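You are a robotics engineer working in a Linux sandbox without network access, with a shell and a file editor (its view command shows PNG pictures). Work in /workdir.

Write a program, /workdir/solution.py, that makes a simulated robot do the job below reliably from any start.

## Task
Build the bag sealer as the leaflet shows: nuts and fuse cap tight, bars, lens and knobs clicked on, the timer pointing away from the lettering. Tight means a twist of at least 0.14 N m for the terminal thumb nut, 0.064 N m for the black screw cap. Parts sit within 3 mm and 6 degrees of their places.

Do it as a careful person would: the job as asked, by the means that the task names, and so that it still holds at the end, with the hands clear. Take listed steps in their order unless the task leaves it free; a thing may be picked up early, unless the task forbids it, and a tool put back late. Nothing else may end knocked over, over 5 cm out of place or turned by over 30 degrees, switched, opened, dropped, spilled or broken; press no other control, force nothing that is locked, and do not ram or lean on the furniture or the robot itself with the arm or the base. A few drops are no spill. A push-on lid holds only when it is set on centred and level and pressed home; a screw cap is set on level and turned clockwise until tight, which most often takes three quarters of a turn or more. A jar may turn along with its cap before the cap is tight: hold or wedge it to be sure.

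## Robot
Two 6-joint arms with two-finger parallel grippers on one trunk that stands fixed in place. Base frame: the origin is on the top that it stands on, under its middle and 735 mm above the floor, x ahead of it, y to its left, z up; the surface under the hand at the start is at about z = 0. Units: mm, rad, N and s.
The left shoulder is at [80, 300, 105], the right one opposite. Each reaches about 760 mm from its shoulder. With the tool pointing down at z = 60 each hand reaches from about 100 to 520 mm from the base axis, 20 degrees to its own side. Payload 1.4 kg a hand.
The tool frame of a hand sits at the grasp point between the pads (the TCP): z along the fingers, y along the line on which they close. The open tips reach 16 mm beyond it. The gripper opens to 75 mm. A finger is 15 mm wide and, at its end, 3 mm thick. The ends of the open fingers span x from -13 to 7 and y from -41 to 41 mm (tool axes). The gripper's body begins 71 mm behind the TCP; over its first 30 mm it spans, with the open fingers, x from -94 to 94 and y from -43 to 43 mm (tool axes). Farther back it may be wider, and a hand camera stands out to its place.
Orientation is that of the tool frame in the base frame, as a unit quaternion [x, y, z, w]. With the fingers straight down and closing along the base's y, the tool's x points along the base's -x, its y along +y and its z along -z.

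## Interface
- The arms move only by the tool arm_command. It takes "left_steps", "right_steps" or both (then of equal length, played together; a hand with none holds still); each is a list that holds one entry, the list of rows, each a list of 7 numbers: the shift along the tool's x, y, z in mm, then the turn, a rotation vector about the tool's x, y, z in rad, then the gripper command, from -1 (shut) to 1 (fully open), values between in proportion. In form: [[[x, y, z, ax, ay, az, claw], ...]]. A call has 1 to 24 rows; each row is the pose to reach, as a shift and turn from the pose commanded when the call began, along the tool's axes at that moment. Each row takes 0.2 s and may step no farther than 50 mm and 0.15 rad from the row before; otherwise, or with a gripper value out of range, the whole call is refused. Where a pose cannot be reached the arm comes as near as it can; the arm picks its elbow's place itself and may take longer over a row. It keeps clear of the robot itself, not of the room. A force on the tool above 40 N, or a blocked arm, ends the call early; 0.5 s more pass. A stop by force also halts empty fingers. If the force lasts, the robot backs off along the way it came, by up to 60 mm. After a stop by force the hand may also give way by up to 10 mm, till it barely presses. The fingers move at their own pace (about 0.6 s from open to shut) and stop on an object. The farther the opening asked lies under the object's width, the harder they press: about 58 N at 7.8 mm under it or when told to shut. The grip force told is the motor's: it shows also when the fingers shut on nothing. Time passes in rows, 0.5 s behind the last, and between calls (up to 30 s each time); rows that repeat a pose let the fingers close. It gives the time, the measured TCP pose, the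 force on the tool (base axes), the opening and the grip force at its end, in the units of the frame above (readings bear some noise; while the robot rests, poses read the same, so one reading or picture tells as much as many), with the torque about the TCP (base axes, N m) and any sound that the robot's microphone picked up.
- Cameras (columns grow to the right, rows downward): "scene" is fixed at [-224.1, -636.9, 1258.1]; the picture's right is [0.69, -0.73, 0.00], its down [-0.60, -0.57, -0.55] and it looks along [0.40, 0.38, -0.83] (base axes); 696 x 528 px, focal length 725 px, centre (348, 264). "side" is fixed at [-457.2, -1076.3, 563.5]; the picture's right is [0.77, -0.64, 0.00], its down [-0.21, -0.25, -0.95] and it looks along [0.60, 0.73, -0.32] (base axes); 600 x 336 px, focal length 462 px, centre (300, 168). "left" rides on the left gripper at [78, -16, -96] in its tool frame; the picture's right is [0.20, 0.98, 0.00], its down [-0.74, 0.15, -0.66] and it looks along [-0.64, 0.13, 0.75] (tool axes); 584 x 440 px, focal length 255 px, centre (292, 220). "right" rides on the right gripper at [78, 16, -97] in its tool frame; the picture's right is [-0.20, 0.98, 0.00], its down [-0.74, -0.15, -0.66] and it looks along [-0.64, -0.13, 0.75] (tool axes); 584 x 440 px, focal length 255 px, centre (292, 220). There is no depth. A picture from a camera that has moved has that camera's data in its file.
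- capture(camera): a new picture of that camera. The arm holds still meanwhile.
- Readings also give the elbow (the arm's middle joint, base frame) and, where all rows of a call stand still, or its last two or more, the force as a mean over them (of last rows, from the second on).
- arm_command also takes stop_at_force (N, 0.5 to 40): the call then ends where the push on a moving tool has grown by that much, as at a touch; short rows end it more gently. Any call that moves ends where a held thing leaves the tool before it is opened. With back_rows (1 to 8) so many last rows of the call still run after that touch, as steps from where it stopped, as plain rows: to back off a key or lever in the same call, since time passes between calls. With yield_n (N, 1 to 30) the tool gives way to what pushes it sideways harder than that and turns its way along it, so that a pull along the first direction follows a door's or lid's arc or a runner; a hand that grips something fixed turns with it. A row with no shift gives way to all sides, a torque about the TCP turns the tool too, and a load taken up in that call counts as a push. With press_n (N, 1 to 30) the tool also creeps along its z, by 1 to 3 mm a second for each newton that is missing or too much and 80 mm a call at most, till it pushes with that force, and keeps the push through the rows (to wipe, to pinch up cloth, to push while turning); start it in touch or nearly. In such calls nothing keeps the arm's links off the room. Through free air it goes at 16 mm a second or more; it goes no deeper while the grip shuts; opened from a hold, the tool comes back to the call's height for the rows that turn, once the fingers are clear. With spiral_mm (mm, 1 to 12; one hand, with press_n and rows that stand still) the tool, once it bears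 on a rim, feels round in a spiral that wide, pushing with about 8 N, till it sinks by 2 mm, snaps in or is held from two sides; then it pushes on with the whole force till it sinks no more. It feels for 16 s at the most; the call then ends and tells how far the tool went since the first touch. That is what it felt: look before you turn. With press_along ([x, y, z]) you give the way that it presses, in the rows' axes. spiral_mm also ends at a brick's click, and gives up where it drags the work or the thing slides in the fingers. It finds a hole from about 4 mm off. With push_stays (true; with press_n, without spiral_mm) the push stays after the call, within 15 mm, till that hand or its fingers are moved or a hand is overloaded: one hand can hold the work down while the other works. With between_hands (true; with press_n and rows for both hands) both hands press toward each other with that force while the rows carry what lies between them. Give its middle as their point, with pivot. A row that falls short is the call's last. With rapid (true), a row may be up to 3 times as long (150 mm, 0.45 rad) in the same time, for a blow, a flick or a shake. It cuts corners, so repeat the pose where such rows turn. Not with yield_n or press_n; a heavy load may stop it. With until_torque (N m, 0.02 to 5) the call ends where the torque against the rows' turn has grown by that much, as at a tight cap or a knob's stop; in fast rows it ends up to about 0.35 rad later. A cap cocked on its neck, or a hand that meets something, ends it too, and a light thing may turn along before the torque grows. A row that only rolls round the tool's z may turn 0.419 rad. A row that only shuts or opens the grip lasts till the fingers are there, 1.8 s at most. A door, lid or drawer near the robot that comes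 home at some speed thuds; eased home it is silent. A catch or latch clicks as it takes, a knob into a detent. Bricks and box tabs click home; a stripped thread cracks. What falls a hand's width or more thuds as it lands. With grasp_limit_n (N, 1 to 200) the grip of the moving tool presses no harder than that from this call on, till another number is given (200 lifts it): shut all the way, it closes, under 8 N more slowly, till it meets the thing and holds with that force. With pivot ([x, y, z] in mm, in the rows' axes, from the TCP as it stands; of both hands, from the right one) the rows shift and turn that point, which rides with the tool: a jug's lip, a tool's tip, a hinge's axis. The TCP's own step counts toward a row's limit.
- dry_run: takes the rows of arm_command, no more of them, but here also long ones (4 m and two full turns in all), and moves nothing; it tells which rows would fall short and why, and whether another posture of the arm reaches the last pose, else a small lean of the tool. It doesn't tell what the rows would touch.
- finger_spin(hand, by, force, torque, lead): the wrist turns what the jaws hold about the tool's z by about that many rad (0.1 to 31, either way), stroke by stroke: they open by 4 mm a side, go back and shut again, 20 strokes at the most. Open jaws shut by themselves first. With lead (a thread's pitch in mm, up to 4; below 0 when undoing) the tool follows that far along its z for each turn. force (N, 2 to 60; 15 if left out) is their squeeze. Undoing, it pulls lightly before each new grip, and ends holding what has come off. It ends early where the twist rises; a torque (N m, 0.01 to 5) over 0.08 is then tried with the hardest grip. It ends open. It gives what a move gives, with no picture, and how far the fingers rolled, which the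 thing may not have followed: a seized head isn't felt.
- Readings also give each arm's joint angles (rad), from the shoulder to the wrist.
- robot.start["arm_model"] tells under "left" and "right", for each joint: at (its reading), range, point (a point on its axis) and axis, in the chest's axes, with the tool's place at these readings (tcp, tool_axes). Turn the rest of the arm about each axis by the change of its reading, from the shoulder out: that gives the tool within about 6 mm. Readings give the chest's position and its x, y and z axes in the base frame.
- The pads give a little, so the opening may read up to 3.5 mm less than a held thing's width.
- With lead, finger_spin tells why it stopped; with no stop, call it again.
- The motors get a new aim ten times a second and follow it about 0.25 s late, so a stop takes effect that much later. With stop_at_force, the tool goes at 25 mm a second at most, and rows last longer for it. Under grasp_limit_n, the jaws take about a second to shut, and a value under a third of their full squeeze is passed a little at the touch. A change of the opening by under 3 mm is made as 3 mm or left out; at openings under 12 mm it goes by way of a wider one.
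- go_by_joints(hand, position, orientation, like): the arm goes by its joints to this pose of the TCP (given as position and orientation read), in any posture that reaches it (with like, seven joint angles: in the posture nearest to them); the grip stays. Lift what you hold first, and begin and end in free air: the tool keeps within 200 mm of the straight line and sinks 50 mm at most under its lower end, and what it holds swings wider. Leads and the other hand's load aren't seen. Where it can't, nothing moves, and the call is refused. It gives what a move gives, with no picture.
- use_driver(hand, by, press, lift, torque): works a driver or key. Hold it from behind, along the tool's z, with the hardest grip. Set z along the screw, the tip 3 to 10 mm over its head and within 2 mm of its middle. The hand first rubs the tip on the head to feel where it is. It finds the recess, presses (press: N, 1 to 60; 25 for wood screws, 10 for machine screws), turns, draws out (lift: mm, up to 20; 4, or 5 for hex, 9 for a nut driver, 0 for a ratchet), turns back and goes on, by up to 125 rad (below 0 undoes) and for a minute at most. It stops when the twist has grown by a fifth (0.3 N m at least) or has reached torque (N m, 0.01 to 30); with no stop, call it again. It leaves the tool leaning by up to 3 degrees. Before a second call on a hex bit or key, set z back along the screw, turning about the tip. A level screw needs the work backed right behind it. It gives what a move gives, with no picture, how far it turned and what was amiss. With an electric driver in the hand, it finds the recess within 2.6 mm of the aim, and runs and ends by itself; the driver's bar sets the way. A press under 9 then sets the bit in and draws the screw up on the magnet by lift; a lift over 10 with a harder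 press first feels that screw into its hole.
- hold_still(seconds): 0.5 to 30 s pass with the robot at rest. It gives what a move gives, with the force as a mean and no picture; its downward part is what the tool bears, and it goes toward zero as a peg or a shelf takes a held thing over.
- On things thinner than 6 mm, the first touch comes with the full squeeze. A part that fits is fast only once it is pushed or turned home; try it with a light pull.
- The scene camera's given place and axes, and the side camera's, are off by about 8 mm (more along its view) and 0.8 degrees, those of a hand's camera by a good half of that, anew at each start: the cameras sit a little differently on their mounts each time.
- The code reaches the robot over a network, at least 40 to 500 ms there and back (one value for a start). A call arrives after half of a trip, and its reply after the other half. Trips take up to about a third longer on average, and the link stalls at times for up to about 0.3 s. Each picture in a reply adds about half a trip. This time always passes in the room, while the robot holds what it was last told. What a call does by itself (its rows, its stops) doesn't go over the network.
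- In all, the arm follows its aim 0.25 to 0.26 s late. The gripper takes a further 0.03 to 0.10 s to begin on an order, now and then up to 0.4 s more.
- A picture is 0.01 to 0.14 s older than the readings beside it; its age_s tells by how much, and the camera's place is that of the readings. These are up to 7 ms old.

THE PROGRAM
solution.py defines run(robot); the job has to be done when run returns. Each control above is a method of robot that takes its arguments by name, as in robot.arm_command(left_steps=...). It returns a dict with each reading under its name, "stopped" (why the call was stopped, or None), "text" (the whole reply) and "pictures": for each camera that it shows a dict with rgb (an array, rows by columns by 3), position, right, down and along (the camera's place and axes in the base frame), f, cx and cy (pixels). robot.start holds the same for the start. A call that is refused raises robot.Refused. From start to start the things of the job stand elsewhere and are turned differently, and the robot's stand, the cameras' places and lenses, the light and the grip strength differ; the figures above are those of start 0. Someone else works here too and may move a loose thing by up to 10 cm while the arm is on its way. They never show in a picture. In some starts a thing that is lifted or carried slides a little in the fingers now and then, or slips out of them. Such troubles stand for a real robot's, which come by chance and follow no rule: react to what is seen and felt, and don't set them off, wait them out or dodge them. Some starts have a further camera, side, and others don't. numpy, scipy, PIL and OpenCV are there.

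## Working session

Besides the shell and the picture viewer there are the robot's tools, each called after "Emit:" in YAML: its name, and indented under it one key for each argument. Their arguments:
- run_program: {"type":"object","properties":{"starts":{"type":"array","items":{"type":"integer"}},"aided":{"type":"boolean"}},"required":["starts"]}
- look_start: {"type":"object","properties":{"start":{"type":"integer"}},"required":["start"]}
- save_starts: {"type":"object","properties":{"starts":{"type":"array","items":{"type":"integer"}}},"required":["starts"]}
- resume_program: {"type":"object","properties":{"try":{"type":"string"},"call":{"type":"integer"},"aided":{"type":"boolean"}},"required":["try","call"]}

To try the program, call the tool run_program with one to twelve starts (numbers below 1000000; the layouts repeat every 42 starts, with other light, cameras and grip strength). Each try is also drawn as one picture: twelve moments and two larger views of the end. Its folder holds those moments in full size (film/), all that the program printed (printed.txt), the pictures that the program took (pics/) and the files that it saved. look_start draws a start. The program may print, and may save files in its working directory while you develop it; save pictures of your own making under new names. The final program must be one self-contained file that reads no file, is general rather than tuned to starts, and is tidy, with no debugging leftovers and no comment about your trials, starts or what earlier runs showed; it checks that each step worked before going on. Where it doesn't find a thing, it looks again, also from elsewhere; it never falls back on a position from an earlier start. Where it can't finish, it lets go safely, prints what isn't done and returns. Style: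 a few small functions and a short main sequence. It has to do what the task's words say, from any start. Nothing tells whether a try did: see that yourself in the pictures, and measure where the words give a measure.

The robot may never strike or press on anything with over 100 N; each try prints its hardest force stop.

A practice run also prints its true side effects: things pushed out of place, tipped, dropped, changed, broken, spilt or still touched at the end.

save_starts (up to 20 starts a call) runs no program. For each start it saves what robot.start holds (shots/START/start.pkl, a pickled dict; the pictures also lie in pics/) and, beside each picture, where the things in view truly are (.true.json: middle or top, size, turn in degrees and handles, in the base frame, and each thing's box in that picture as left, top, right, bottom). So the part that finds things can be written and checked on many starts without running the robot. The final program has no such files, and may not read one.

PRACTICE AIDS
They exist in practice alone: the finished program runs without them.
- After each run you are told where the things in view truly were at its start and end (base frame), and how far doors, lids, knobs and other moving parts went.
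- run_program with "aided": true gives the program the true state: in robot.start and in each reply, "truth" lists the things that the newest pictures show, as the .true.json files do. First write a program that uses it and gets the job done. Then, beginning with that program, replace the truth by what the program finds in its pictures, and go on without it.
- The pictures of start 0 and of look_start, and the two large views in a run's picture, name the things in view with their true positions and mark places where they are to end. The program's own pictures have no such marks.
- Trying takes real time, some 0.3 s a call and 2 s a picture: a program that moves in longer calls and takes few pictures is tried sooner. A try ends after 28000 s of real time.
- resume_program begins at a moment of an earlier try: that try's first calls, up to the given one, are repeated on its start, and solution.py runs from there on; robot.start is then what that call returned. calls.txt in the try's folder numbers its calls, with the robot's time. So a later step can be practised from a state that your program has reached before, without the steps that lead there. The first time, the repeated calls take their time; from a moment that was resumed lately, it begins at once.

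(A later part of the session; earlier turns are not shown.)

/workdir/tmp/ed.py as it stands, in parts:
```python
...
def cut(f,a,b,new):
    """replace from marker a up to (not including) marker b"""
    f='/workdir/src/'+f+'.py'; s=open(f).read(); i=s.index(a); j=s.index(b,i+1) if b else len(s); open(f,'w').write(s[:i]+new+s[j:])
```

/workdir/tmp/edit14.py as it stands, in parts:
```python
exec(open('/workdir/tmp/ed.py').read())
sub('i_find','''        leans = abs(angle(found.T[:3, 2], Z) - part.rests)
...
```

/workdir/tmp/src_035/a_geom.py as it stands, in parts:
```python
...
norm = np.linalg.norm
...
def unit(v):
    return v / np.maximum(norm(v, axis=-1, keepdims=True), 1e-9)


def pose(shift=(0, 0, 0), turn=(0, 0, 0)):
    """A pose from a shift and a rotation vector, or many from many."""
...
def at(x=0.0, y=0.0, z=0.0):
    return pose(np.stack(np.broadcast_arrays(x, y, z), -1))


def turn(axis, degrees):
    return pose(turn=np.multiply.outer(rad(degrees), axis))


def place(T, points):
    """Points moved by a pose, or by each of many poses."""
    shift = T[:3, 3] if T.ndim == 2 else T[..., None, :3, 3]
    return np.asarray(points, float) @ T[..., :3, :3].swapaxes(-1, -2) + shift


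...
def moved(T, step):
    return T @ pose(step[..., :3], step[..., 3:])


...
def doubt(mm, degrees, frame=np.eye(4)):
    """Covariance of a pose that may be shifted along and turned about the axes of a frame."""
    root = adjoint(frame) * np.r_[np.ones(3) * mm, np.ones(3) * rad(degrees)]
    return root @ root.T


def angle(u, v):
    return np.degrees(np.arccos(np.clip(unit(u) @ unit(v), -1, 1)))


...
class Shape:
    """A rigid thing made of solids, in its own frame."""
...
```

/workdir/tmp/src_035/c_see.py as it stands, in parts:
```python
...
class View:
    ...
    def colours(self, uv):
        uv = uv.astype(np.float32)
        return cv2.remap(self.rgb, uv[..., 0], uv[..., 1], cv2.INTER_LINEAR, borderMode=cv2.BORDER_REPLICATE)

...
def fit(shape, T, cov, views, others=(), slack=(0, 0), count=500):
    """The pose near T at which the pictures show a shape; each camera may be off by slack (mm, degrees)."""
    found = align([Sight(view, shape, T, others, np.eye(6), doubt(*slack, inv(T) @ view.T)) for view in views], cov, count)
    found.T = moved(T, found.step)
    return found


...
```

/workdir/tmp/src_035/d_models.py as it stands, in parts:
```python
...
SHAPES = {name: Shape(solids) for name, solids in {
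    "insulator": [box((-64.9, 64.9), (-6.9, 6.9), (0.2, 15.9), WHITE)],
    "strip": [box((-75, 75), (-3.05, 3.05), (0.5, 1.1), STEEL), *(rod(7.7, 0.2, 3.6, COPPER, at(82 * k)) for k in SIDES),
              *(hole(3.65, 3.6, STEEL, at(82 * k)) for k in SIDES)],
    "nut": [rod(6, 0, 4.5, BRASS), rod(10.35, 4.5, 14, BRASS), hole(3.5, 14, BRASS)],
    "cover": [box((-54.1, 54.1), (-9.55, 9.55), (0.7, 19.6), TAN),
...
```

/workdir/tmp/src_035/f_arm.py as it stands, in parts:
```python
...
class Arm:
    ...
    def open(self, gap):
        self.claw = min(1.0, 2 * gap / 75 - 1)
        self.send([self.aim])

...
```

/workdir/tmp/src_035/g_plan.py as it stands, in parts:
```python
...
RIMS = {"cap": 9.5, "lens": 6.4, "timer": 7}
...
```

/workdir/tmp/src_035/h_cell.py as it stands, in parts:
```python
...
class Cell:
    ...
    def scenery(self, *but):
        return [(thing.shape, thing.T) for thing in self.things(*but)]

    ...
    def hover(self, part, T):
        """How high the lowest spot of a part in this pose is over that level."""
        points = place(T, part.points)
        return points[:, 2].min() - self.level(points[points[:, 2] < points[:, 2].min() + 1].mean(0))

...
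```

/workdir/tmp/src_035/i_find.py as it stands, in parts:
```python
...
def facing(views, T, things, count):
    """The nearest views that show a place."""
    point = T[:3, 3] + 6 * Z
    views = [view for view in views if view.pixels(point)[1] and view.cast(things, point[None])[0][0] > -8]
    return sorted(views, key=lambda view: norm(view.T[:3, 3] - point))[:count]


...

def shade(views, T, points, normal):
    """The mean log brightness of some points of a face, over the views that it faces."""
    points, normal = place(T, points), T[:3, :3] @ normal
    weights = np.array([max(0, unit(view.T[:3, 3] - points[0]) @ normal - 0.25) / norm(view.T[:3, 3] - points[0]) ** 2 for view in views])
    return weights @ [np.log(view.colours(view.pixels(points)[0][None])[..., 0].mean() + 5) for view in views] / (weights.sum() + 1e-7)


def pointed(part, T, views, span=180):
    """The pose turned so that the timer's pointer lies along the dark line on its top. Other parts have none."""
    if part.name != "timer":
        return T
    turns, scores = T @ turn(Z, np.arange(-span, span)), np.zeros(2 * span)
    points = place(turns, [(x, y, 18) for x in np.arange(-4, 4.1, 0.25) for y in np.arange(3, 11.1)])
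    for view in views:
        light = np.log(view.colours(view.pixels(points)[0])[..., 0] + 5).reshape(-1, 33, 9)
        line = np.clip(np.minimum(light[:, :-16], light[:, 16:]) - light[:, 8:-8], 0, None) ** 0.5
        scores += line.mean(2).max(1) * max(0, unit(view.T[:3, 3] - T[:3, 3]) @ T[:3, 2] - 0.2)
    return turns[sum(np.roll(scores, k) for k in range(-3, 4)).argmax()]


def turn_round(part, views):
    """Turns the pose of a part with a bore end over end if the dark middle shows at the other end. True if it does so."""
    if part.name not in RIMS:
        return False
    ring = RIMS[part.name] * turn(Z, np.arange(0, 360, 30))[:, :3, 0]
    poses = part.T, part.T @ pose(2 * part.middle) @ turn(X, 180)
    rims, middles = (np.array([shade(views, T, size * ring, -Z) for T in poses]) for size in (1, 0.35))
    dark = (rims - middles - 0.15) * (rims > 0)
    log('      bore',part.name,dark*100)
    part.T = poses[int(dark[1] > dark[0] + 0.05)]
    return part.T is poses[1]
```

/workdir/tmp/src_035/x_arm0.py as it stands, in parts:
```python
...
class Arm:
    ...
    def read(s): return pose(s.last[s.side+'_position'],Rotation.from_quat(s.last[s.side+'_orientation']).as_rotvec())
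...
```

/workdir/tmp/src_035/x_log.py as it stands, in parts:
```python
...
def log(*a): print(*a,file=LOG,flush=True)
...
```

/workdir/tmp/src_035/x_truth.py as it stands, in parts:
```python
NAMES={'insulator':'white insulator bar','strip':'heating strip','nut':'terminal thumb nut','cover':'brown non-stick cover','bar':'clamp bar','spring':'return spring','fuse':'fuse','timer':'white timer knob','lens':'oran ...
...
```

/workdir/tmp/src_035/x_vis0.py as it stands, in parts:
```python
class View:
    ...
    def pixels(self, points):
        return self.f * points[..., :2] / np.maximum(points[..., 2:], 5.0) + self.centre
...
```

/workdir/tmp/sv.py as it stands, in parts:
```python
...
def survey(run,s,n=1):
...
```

```bash
cd /workdir; python3 - <<'E'
exec(open('/workdir/tmp/ed.py').read())
cut('i_find','def shade(views','def pointed(','')
cut('i_find','def turn_round(part',None,'''def bore(part, T, views):
    """How surely the views show the dark mouth of a bore under a part in about this pose, above or below zero; and the pose."""
    found, score = fit(part.shape, T, doubt(2, 3, pose(part.middle)), views, slack=(0.4, 0.15), count=300), 0
    rings = np.multiply.outer([1, 0.55, 0.3], RIMS[part.name] * turn(Z, np.arange(0, 360, 15))[:, :3, 0])
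    for view, step in zip(views, found.steps):
        light = np.log(view.colours(view.pixels(place(moved(T, step), rings))[0])[..., 0] + 5)
        sight = T[:3, 3] - view.T[:3, 3]
        weight = max(0, unit(sight) @ T[:3, 2] - 0.25) / norm(sight) ** 2
        score += weight * (np.median(light[0]) - np.percentile(light[1:], 30) - 0.25)
    return score, found.T


def turn_round(part, views):
    """Turns the pose of a part with a bore end over end if that shows at the other end. True if it does so."""
    if part.name not in RIMS:
        return False
    (own, _), (other, T) = (bore(part, T, views) for T in (part.T, part.T @ pose(2 * part.middle) @ turn(X, 180)))
    log('      bore',part.name,own*1e6,other*1e6)
    if other > own:
        part.T = T
    return other > own
''')
E
grep -n 'shade(' src/*.py | head; sed -n '/^class Shape/,/^def box/p' src/a_geom.py; cd tmp; cat > t23.py <<'E'
from sv import *
import glob,multiprocessing,sys,copy
SIL=Shape(SHAPES['nut'].solids[:2]); SIL.crease[:]=False
def one(a):
    run,s=a; c=survey(run,s); out=[]
    b=[t for t in c.truth if t['name']=='sealer body'][0]
    nuts=[p for p in c.parts if p.name=='nut']
    for p in nuts:
        if p.T is None: continue
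        m=place(p.T,p.middle); t=min([t for t in c.truth if t['name']==NAMES['nut']],key=lambda t:norm(t['centre']-m))
        if norm(t['centre']-m)>25: continue
        sc=c.scenery(p); mid=pose(p.middle); views=facing(c.views,p.T@mid,sc,6); res=[]
        for tilt in (0,46,90,180):
            fits=[]
            for yaw in range(0,360 if tilt%180 else 1,30):
                T=at(*m[:2])@turn(Z,yaw)@turn(X,tilt)@pose(-p.middle); T=at(0,0,-c.hover(p,T))@T
                fits.append(fit(p.shape,T,doubt((2.5,2.5,2),(10,10,.01),mid),views[:4],sc,(.4,.15),80))
            best=[]
            for F in sorted(fits,key=lambda f:-f.support)[:3]:
                G=fit(p.shape,F.T,doubt((2.5,2.5,2),(10,10,.01),mid)/2,views,sc,(.4,.15),300)
                S=fit(SIL,G.T,doubt(.3,.5,mid),views,sc,(.4,.15),300)
                best.append((F.support,G.support,S.support,angle(G.T[:3,2],Z),c.hover(p,G.T)))
            res.append(best)
        out.append((run,s,t['tilt'],angle(p.T[:3,2],Z),res))
    return out
if __name__=='__main__':
    L=[('035',s) for s in (45,44,49,52,68,58,69,66)]+[('034',s) for s in (38,39,36,33)]
    with multiprocessing.Pool(2) as P: R=sum(P.map(one,L),[])
    pickle.dump(R,open('t23.pkl','wb'))
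    for run,s,tt,got,res in R: print(run,s,'true',tt,'got %.0f'%got,' | '.join('%.2f %.2f s%.2f a%.0f h%.0f'%max(b,key=lambda x:x[1]) for b in res))
E
time OMP_NUM_THREADS=1 python3 t23.py
```

```text
class Shape:
    """A rigid thing made of solids, in its own frame."""

    def __init__(self, solids):
        self.solids = solids
        self.points = np.vstack([s.points for s in solids])
        first = np.cumsum([0] + [len(s.points) for s in solids])
        self.ends = np.vstack([s.ends + k for s, k in zip(solids, first)])
        self.normals = np.vstack([s.normals for s in solids])
        self.broad = np.vstack([s.broad for s in solids])
        self.owner = np.concatenate([np.full(len(s.ends), k) for k, s in enumerate(solids)])
        self.colours = np.array([s.colour for s in solids])
        self.crease = (self.normals[:, 0] * self.normals[:, 1]).sum(1) < 0.6
        self.lo = np.array([s.points.min(0) for s in solids])
        self.hi = np.array([s.points.max(0) for s in solids])

    def cast(self, eye, targets):
        """Where the rays from eye first hit (1 is at the target), and which solid."""
        rays = targets - eye
        first, hit = np.full(len(rays), np.inf), np.full(len(rays), -1)
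        slope = 1 / np.where(np.abs(rays) < 1e-9, 1e-9, rays)
        a, b = (self.lo - eye)[:, None] * slope, (self.hi - eye)[:, None] * slope
        near = np.minimum(a, b).max(2) <= np.maximum(a, b).min(2)
        for k in np.flatnonzero(near.any(1)):
            planes, i = self.solids[k].planes, np.flatnonzero(near[k])
            rate = rays[i] @ planes[:, :3].T
            t = -(planes[:, :3] @ eye + planes[:, 3]) / np.where(np.abs(rate) < 1e-9, 1e-9, rate)
            enter = np.where(rate < -1e-9, t, -np.inf).max(1)
            good = (enter <= np.where(rate >= -1e-9, t, np.inf).min(1)) & (enter > 0) & (enter < first[i])
            first[i[good]], hit[i[good]] = enter[good], k
        return first, hit

    def sample(self, spacing):
        """Points along the edges."""
        a, b = self.points[self.ends.T]
        counts = np.ceil(norm(b - a, axis=1) / spacing).astype(int) + 1
        points = np.vstack([np.linspace(p, q, n) for p, q, n in zip(a, b, counts)])
        return points[np.unique(np.round(points * 2 / spacing), axis=0, return_index=True)[1]]
035 45 true 0 got 0 0.70 0.71 s0.76 a3 h-2 | 0.62 0.62 s0.75 a66 h-2 | 0.59 0.61 s0.74 a68 h-2 | 0.58 0.59 s0.59 a176 h1
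035 45 true 46 got 0 0.59 0.63 s0.68 a17 h-2 | 0.69 0.70 s0.72 a45 h1 | 0.58 0.61 s0.62 a83 h-4 | 0.56 0.58 s0.61 a166 h-2
035 44 true 27 got 26 0.73 0.74 s0.78 a26 h-1 | 0.69 0.74 s0.78 a26 h-0 | 0.63 0.62 s0.66 a104 h-3 | 0.60 0.60 s0.66 a157 h-0
035 44 true 0 got 0 0.65 0.67 s0.74 a3 h-2 | 0.58 0.59 s0.75 a58 h-3 | 0.54 0.54 s0.61 a126 h-3 | 0.48 0.47 s0.55 a165 h-0
035 49 true 26 got 24 0.71 0.72 s0.77 a24 h0 | 0.58 0.71 s0.77 a24 h1 | 0.56 0.56 s0.71 a80 h-1 | 0.53 0.60 s0.63 a153 h1
035 49 true 0 got 0 0.69 0.70 s0.77 a2 h-2 | 0.52 0.51 s0.57 a66 h-4 | 0.55 0.52 s0.56 a72 h-3 | 0.54 0.56 s0.57 a176 h2
035 52 true 28 got 26 0.68 0.70 s0.76 a26 h-1 | 0.64 0.69 s0.75 a26 h-0 | 0.58 0.56 s0.67 a76 h-1 | 0.55 0.55 s0.60 a155 h0
035 52 true 0 got 0 0.69 0.69 s0.76 a3 h-2 | 0.63 0.63 s0.74 a62 h-3 | 0.59 0.59 s0.66 a105 h-2 | 0.54 0.52 s0.56 a173 h1
035 68 true 28 got 28 0.65 0.68 s0.76 a28 h-1 | 0.64 0.69 s0.76 a28 h-0 | 0.61 0.60 s0.66 a114 h-0 | 0.55 0.57 s0.61 a166 h3
035 68 true 0 got 0 0.66 0.64 s0.77 a0 h-1 | 0.60 0.61 s0.76 a56 h-2 | 0.58 0.59 s0.75 a75 h-3 | 0.54 0.52 s0.60 a178 h2
035 58 true 0 got 0 0.73 0.72 s0.78 a2 h-2 | 0.62 0.62 s0.75 a61 h-3 | 0.55 0.57 s0.65 a123 h-3 | 0.55 0.56 s0.58 a173 h0
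035 58 true 0 got 0 0.65 0.66 s0.67 a3 h-1 | 0.59 0.60 s0.67 a53 h-1 | 0.56 0.59 s0.65 a70 h-1 | 0.60 0.60 s0.58 a177 h2
035 69 true 0 got 0 0.70 0.71 s0.77 a1 h-1 | 0.61 0.63 s0.75 a63 h-2 | 0.59 0.62 s0.76 a61 h-2 | 0.56 0.56 s0.56 a177 h1
035 69 true 0 got 0 0.66 0.66 s0.80 a1 h-2 | 0.60 0.61 s0.77 a58 h-3 | 0.58 0.61 s0.77 a68 h-3 | 0.54 0.56 s0.60 a178 h2
035 66 true 0 got 0 0.69 0.69 s0.75 a3 h-2 | 0.59 0.61 s0.74 a69 h-4 | 0.62 0.61 s0.74 a70 h-2 | 0.59 0.60 s0.63 a171 h1
035 66 true 0 got 0 0.68 0.68 s0.79 a3 h-2 | 0.56 0.57 s0.74 a54 h-4 | 0.50 0.53 s0.63 a120 h-3 | 0.46 0.46 s0.54 a163 h-2
034 38 true 0 got 0 0.65 0.66 s0.77 a1 h-2 | 0.62 0.63 s0.74 a65 h-3 | 0.60 0.59 s0.64 a106 h-2 | 0.57 0.56 s0.60 a174 h1
034 39 true 46 got 45 0.56 0.57 s0.65 a25 h-5 | 0.69 0.69 s0.74 a46 h-1 | 0.58 0.60 s0.62 a111 h-7 | 0.53 0.55 s0.57 a157 h-4
034 39 true 30 got 30 0.56 0.65 s0.74 a30 h-1 | 0.66 0.67 s0.75 a29 h-0 | 0.55 0.55 s0.61 a114 h-2 | 0.49 0.53 s0.56 a166 h1
034 36 true 0 got 0 0.64 0.62 s0.70 a1 h-2 | 0.47 0.47 s0.62 a65 h-3 | 0.45 0.45 s0.62 a65 h-3 | 0.45 0.43 s0.46 a176 h1
034 33 true 0 got 0 0.68 0.69 s0.79 a1 h-3 | 0.57 0.61 s0.76 a66 h-4 | 0.59 0.61 s0.75 a67 h-3 | 0.52 0.55 s0.59 a173 h1
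real	0m39.569s
user	1m13.692s
sys	0m0.742s
```

```bash
cd /workdir && ls && wc -l src/* && cat mk.sh && cat src/i_find.py
```

```text
__pycache__
dev.py
kin.py
lg.sh
mk.sh
mont.py
ov.sh
pics
pk.sh
runs
shots
sn.py
solution.py
src
start0
tmp
   152 src/a_geom.py
    62 src/b_kin.py
   208 src/c_see.py
    93 src/d_models.py
    42 src/e1.py
    26 src/e10.py
    23 src/e11.py
    12 src/e12.py
    10 src/e2.py
    27 src/e3.py
    36 src/e4.py
    23 src/e5.py
    29 src/e6.py
    15 src/e7.py
    18 src/e8.py
    12 src/e9.py
    15 src/e_cal.py
   226 src/f_arm.py
   320 src/g_plan.py
   171 src/h_cell.py
   286 src/i_find.py
   314 src/j_move.py
   106 src/k_main.py
    25 src/x_arm0.py
    56 src/x_core.py
    53 src/x_dev.py
    20 src/x_filter.py
    25 src/x_log.py
    51 src/x_truth.py
    94 src/x_vis0.py
  2550 total
#!/bin/bash
cd /workdir/src; f=""; for n in a_geom b_kin c_see d_models e_cal f_arm g_plan h_cell i_find j_move k_main x_log x_truth "$@"; do [ -f $n.py ] && f="$f $n.py"; done; cat $f > ../solution.py; python3 -m py_compile ../solution.py


# ---------------------------------------------------------------- finding things

# the order of the search, and the height at which each part shows best from above; 0: by its glitter, not its colour
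SEEK_AT = {"lever": 30, "insulator": 13, "strip": 13, "cover": 13, "bar": 13, "knob": 30, "pin": 13, "timer": 13,
           "cap": 13, "nut": 13, "lens": 13, "spring": 0, "fuse": 7}
CELL = 2
GRID = np.dstack(np.mgrid[40:680:CELL, -600:640:CELL]).astype(np.float32)
FLOOR = np.dstack([GRID, 0 * GRID[..., 0]])


def grown(mask, cells):
    return cv2.dilate(mask.astype(np.uint8), np.ones((2 * cells + 1,) * 2, np.uint8)) > 0


def mosaic(views, heights, things):
    """The table from above: the mean colour in which the views show each cell at its height."""
    points = FLOOR + np.multiply.outer(heights, Z)
    total, weights = np.zeros(points.shape, np.float32), np.zeros(points.shape[:2], np.float32)
    for view in views:
        uv, shown = view.pixels(points)
        hidden = np.zeros(shown[2::4, 2::4].shape, bool)
        hidden[shown[2::4, 2::4]] = view.cast(things, points[2::4, 2::4][shown[2::4, 2::4]])[0] < 0
        distance = norm(points - view.T[:3, 3], axis=2)
        weight = (shown & (distance < 520) & ~grown(hidden, 1).repeat(4, 0).repeat(4, 1)) * (300 / distance) ** 3
        total += weight[..., None] * view.colours(uv)
        weights += weight
    return np.where(weights[..., None] > 0, total / (weights[..., None] + 1e-9), TABLE).astype(np.float32)


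def stencil(shape, T):
    """The colours of a shape from above, round the origin; -1 beside it."""
    reach = (abs(place(T, shape.points)[:, :2]).max(0) / CELL).astype(int) + 5
    cells = np.dstack([*np.mgrid[-reach[0]:reach[0] + 1, -reach[1]:reach[1] + 1] * CELL, np.zeros(2 * reach + 1)])
    solid = shape.cast(place(inv(T), 1e4 * Z), place(inv(T), cells.reshape(-1, 3)))[1]
    return np.where(solid >= 0, shape.colours[solid], -1).reshape(cells.shape[:2])


def matches(shape, turns, evidence, count):
    """The places at which the evidence of each colour best fits the shape from above, each with the turns that suit it."""
    scores = []
    for T in turns:
        colours = stencil(shape, T)
        ring = grown(colours >= 0, 4) & ~grown(colours >= 0, 1)
        masks = [(colour, colours == colour) for colour in set(colours.flat) - {-1} if (colours == colour).sum() > 8]
        scores.append(np.mean([cv2.filter2D(evidence(colour), -1, mask / mask.sum() - 1.5 * ring / ring.sum()) for colour, mask in masks], 0))
    scores = np.array(scores)
    best = scores.max(0)
    for _ in range(count):
        i, j = np.unravel_index(best.argmax(), best.shape)
        near = scores[:, max(i - 1, 0):i + 2, max(j - 1, 0):j + 2].max((1, 2))
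        yield best[i, j], [at(*GRID[i, j]) @ turns[k] for k in np.argsort(-near) if near[k] >= 0.8 * near.max() or k == 0]
        best[norm(GRID - GRID[i, j], axis=2) < 20] = -1


def find_block(cell, thing, colour, length, width, height):
    """Puts a large thing where a rectangle of its colour shows, facing as it did."""
    evidence = likeness(mosaic(cell.views, height, [] if thing is cell.body else [(cell.body.shape, cell.body.T)]), colour)
    block = Shape([box((-length / 2, length / 2), (-width / 2, width / 2), (0, 1), colour)])
    score, (T, *_) = next(matches(block, turn(Z, np.arange(-180, 0, 3)), lambda _: evidence, 1))
    log(thing.name,'%.2f'%score,T[:2,3],'%.0f'%np.degrees(np.arctan2(T[1,0],T[0,0])))
    if score < 0.15:
        raise Trouble(f"the {thing.name} is not to be seen")
    thing.T = T if thing.T is None or T[:3, 0] @ thing.T[:3, 0] > 0 else T @ turn(Z, 180)


def find_furniture(cell):
    """Finds the body, the trays and the leaflet, and calibrates the arms on them."""
    body, bare = cell.body, not cell.parts[0].done
    find_block(cell, body, TEAL, 350, 110, DECK)
    if bare:
        turn_right_way(cell, body, doubt(12, 3))
    cell.calibrate([body], (25, 6))
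    for tray, colour in zip(cell.trays, (BLUE, GREY)):
        find_block(cell, tray, colour, 210, 240, 8)
    cell.calibrate([body, *cell.trays], (12, 4))
    if bare:
        for tray in cell.trays:
            turn_right_way(cell, tray, doubt(0.5, 0.1))
    scenery = cell.scenery(*cell.parts)
    evidence = likeness(mosaic(cell.views, 2, scenery), WHITE) * (GRID[..., 0] > cell.trays[1].T[0, 3] + 60)
    foot = Shape([box((0, 40), (-212, 212), (0, 1), WHITE)])
    T = next(matches(foot, turn(Z, np.arange(-20, 21, 4)), lambda _: evidence, 1))[1][0]
    found = fit(LEAFLET, T, doubt((12, 15, 0.01), (0.01, 0.5, 3)), facing(cell.views, T, scenery, 14), scenery, (0.5, 0.2), 200)
    log('leaflet %.2f'%found.support,T[:2,3],found.T[:2,3])
    cell.obstacles[1:] = [Thing("leaflet", LEAFLET, found.T)]


def turn_right_way(cell, thing, cov):
    views = facing(cell.views, at(0, 0, 110) @ thing.T, [], 6)
    fits = [fit(thing.shape, thing.T @ turn(Z, half), cov, views, slack=(0.5, 0.2) if cov[0, 0] < 1 else (5, 2), count=1500) for half in (0, 180)]
    log('  way',thing.name,['%.3f'%f.support for f in fits])
    if fits[1].support > fits[0].support:
        thing.T = thing.T @ turn(Z, 180)


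def facing(views, T, things, count):
    """The nearest views that show a place."""
    point = T[:3, 3] + 6 * Z
    views = [view for view in views if view.pixels(point)[1] and view.cast(things, point[None])[0][0] > -8]
    return sorted(views, key=lambda view: norm(view.T[:3, 3] - point))[:count]


def sparkle(view):
    """A view that shows how much fine detail there is at each pixel."""
    blue, view = np.log(view.rgb[..., 2:].repeat(3, 2) + 15), copy.copy(view)
    view.rgb = cv2.GaussianBlur(abs(blue - cv2.GaussianBlur(blue, (0, 0), 2)), (0, 0), 2)
    return view


def still_there(cell, part, views):
    """Whether the views show a part about where it was last seen."""
    views = [] if part.T is None else facing(views, part.T @ pose(part.middle), cell.scenery(part), 6)
    found = views and fit(part.shape, part.T, doubt(2, 3, pose(part.middle)), views, cell.scenery(part), (0.4, 0.15), 300)
    if found: log('    still',part.name,'%.2f'%found.support)
    part.T = found.T if found and found.support > part.sure else None
    return part.T is not None


def clues(cell, views):
    """A function that maps how well a colour shows at a height over the furniture; at height 0, how much glitter there is."""
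    level, leaflet = cell.level(FLOOR), cell.obstacles[-1]
    beyond, aside = np.moveaxis(place(inv(leaflet.T), FLOOR), 2, 0)[:2]
    out = (beyond > -12) & (abs(aside) < 235) | (GRID[..., 0] < 114) & (abs(abs(GRID[..., 1]) - 300) < 108)
    backdrops = {WOOD: level != 6, TEAL: level > 6, **{colour: Ground([tray]).heights(GRID, 12) > 0 for colour, tray in zip((BLUE, GREY), cell.trays)}}

    @functools.cache
    def layer(height):
        screens = [(thing.shape, thing.T) for thing in (cell.body, cell.lever, leaflet) if thing.T is not None]
        return mosaic(views if height else [sparkle(view) for view in views], np.maximum(level - 6, 0) + (height or 20), screens)

    @functools.cache
    def evidence(height, colour):
        if not height:
            return ~out * np.minimum(layer(0)[..., 0] / 0.15, 1) * (layer(0)[..., 0] < 1)
        plain = [where * likeness(layer(height), tone) for tone, where in backdrops.items()]
        plain[-1] *= layer(height)[..., 0] > 85
        return ~out * (1 - np.max(plain, 0)) * (0.15 + 0.85 * likeness(layer(height), colour))

    return evidence


def guesses(cell, part, evidence):
    """Two rounds of rough poses for a part, a few for each spot: at its seat or on free ground, and among the other things."""
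    ground, level, height = cell.ground(), cell.level(FLOOR), SEEK_AT[part.name]
    free = Ground([cell.body]).heights(GRID, 4) <= np.maximum(level + 1, DECK - 5)
    free = free & (cell.ground(cell.body, *cell.trays).heights(GRID, 4) == 0)
    if height < 10:
        free = free * np.where(ground.heights(GRID, 12) > level + 2, 0.35, 1)
    twins = Ground([thing for thing in cell.things() if thing.name == part.name]).heights(GRID, 4) > 0
    least = np.ones((1, 1) if part.name in ("strip", "fuse", "spring") else (3, 3))
    patches = functools.cache(lambda colour: cv2.morphologyEx(np.float32(evidence(height, colour)), cv2.MORPH_OPEN, least))
    spots = lambda mask: matches(part.outline, lying(part), lambda colour: np.float32(patches(colour) * mask), 9)
    perch = 0 if part.handled else part.perches[0]
    laid = lambda T: at(0, 0, perch - cell.hover(part, T)) @ T
    seated = [[part.goal @ at(0, 0, z) for z in (0, part.stop, part.depth)]] if part.handled and part.base.T is not None else []
    yield itertools.chain(seated, ([laid(T) for T in poses[:26]] for _, poses in spots(free)))
    yield ([U for T in poses[:13] for U in (laid(T), ground.drop(part, T))] for _, poses in spots(~twins))


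def buried(part, T, ground):
    """The share of a part that a pose away from its seat puts inside other things."""
    points = place(T, part.points)
    seated = part.handled and part.base.T is not None and norm((T - part.goal)[:3, 3]) < part.depth + 3
    return 0.0 if seated else (points[:, 2] < ground.heights(points, 0) - 4).mean()


def search(cell, part, views, evidence):
    """Gives a part the best pose that the first fruitful round of guesses leads to."""
    best, ground = -np.inf, cell.ground()
    for rounds in guesses(cell, part, evidence):
        for poses in rounds:
            found = best_pose(cell, part, poses, views)
            found.support -= buried(part, found.T, ground)
            merit = found.support - 0.1 * sum(norm(spot - place(found.T, part.middle)) < 15 for spot in part.missed)
            log('   ',part.name,'%.2f'%merit,len(poses),'%.2f'%found.support,'bur %.2f'%buried(part,found.T,ground),place(found.T,part.middle),'%.0f'%angle(found.T[:3,2],Z))
            if found.support > part.sure and merit > best:
                best, part.T = merit, found.T
            if best > part.sure + 0.15:
                return
        if best > part.sure:
            return


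def seek(cell, wanted, views):
    """Finds these parts in the views. Those that don't show are left without a pose."""
    evidence = clues(cell, views)
    order = lambda part: (part is not cell.lever, not part.tries, list(SEEK_AT).index(part.name))
    for part in sorted([part for part in wanted if not still_there(cell, part, views)], key=order):
        search(cell, part, views, evidence)
        if part is cell.lever and cell.rest.T is None:
            cell.rest.T = part.T
    for part in wanted:
        if part.T is not None:
            settle_down(cell, part, facing(views, part.T @ pose(part.middle), cell.scenery(part), 6) or views[:1])


def lying(part):
    """The ways in which a part may lie, about the spot that shows best."""
    tilts = {"nut": (0, 35, 90, 180), "lever": (0, 90, -90, 180), "fuse": (90,)}.get(part.name, part.rests)
    if (part.rolls or part.name == "pin") and not part.handled:
        tilts = tilts[:1]
    spot, step = {"pin": (9 * Z, 15), "bar": (21 * Z, 6), "lever": (139 * X, 6)}.get(part.name, (part.middle, 30 if part.round else 6))
    yaws = lambda tilt: range(0, 360 if tilt % 180 or part.name == "lever" else 1 if part.round else 180, step)
    return [turn(Z, yaw) @ turn(X, tilt) @ pose(-spot) for tilt in tilts for yaw in yaws(tilt)]


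def best_pose(cell, part, poses, views):
    """Of some rough poses, the one that the pictures bear out best."""
    scenery, middle = cell.scenery(part), pose(part.middle)
    views = facing(views, poses[0] @ middle, scenery, 6)
    if not views:
        return Fit(None, 0.0, T=poses[0])
    cov = doubt((2.5, 2.5, 2) if part.round else (8, 2.5, 2.5), (10, 10, 0.01) if part.round else (4, 1.5, 4), middle)

    def judged(T, cov, views, count):
        found = fit(part.shape, T, cov, views, scenery, (0.4, 0.15), count)
        found.support -= 0.03 * (max(-5 - cell.hover(part, found.T), 0) + (abs(angle(found.T[:3, 2], Z) - part.rests[0]) > 20))
        return found

    fits = sorted((judged(T, cov, views[:4], 80 if part.round else 200) for T in poses), key=lambda found: -found.support)
    return max((judged(found.T, cov / 2, views, 300) for found in fits[:3]), key=lambda found: found.support)


def settle_down(cell, part, views):
    """Tells which way a part points, and lays it exactly on what is under it unless it leans."""
    turn_round(part, views)
    T, centre = laid_flat(cell, part, part.T), place(part.T, part.middle)
    free, flat = (fit(part.shape, U, doubt(*size, inv(U) @ pose(centre)), views, cell.scenery(part), (1.0, 0.3), 300)
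                  for U, size in ((part.T, (1, 1)), (T, ((2, 2, 0.01), (0.01, 0.01, 1)))))
    lean, shift = angle(T[2, :3], part.T[2, :3]), norm(place(T, part.middle) - centre)
    part.steady = shift < 6 and lean < 22 and flat.support > free.support - (0.2 if lean < 3 else 0.07 if part.name != "pin" else 0.02)
    log('      down',part.name,part.steady,'%.1f %.1f  %.2f %.2f'%(angle(T[2, :3], part.T[2, :3]),norm(T[:3, 3] - part.T[:3, 3]),free.support,flat.support))
    part.T = pointed(part, flat.T if part.steady else free.T, views)


def laid_flat(cell, part, T):
    """The nearest pose in which a part rests on what is under it."""
    side, centre = unit(T[2, :3] * [part.round, 1, 0] + 1e-6 * Y), place(T, part.middle)
    up = T[:3, :3] @ max((np.sin(tilt) * side + np.cos(tilt) * Z for tilt in rad(part.rests)), key=lambda up: up @ T[2, :3])
    T = pose(centre, unit(np.cross(up, Z)) * rad(angle(up, Z))) @ pose(-centre) @ T
    return at(0, 0, min(np.subtract(part.perches, cell.hover(part, T)), key=abs)) @ T


def landed(cell, part, T):
    """Where a part comes to rest that is let go aslant: it tips over its lowest edge."""
    flat, heights = laid_flat(cell, part, T), place(T, part.points)[:, 2]
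    edge = part.points[heights < heights.min() + 0.5].mean(0)
    return laid_flat(cell, part, pose(place(T, edge) - place(flat, edge)) @ flat)


def pointed(part, T, views, span=180):
    """The pose turned so that the timer's pointer lies along the dark line on its top. Other parts have none."""
    if part.name != "timer":
        return T
    turns, scores = T @ turn(Z, np.arange(-span, span)), np.zeros(2 * span)
    points = place(turns, [(x, y, 18) for x in np.arange(-4, 4.1, 0.25) for y in np.arange(3, 11.1)])
    for view in views:
        light = np.log(view.colours(view.pixels(points)[0])[..., 0] + 5).reshape(-1, 33, 9)
        line = np.clip(np.minimum(light[:, :-16], light[:, 16:]) - light[:, 8:-8], 0, None) ** 0.5
        scores += line.mean(2).max(1) * max(0, unit(view.T[:3, 3] - T[:3, 3]) @ T[:3, 2] - 0.2)
    return turns[sum(np.roll(scores, k) for k in range(-3, 4)).argmax()]


def bore(part, T, views):
    """How surely the views show the dark mouth of a bore under a part in about this pose, above or below zero; and the pose."""
    found, score = fit(part.shape, T, doubt(2, 3, pose(part.middle)), views, slack=(0.4, 0.15), count=300), 0
    rings = np.multiply.outer([1, 0.55, 0.3], RIMS[part.name] * turn(Z, np.arange(0, 360, 15))[:, :3, 0])
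    for view, step in zip(views, found.steps):
        light = np.log(view.colours(view.pixels(place(moved(T, step), rings))[0])[..., 0] + 5)
        sight = T[:3, 3] - view.T[:3, 3]
        weight = max(0, unit(sight) @ T[:3, 2] - 0.25) / norm(sight) ** 2
        score += weight * (np.median(light[0]) - np.percentile(light[1:], 30) - 0.25)
    return score, found.T


def turn_round(part, views):
    """Turns the pose of a part with a bore end over end if that shows at the other end. True if it does so."""
    if part.name not in RIMS:
        return False
    (own, _), (other, T) = (bore(part, T, views) for T in (part.T, part.T @ pose(2 * part.middle) @ turn(X, 180)))
    log('      bore',part.name,own*1e6,other*1e6)
    if other > own:
        part.T = T
    return other > own
```

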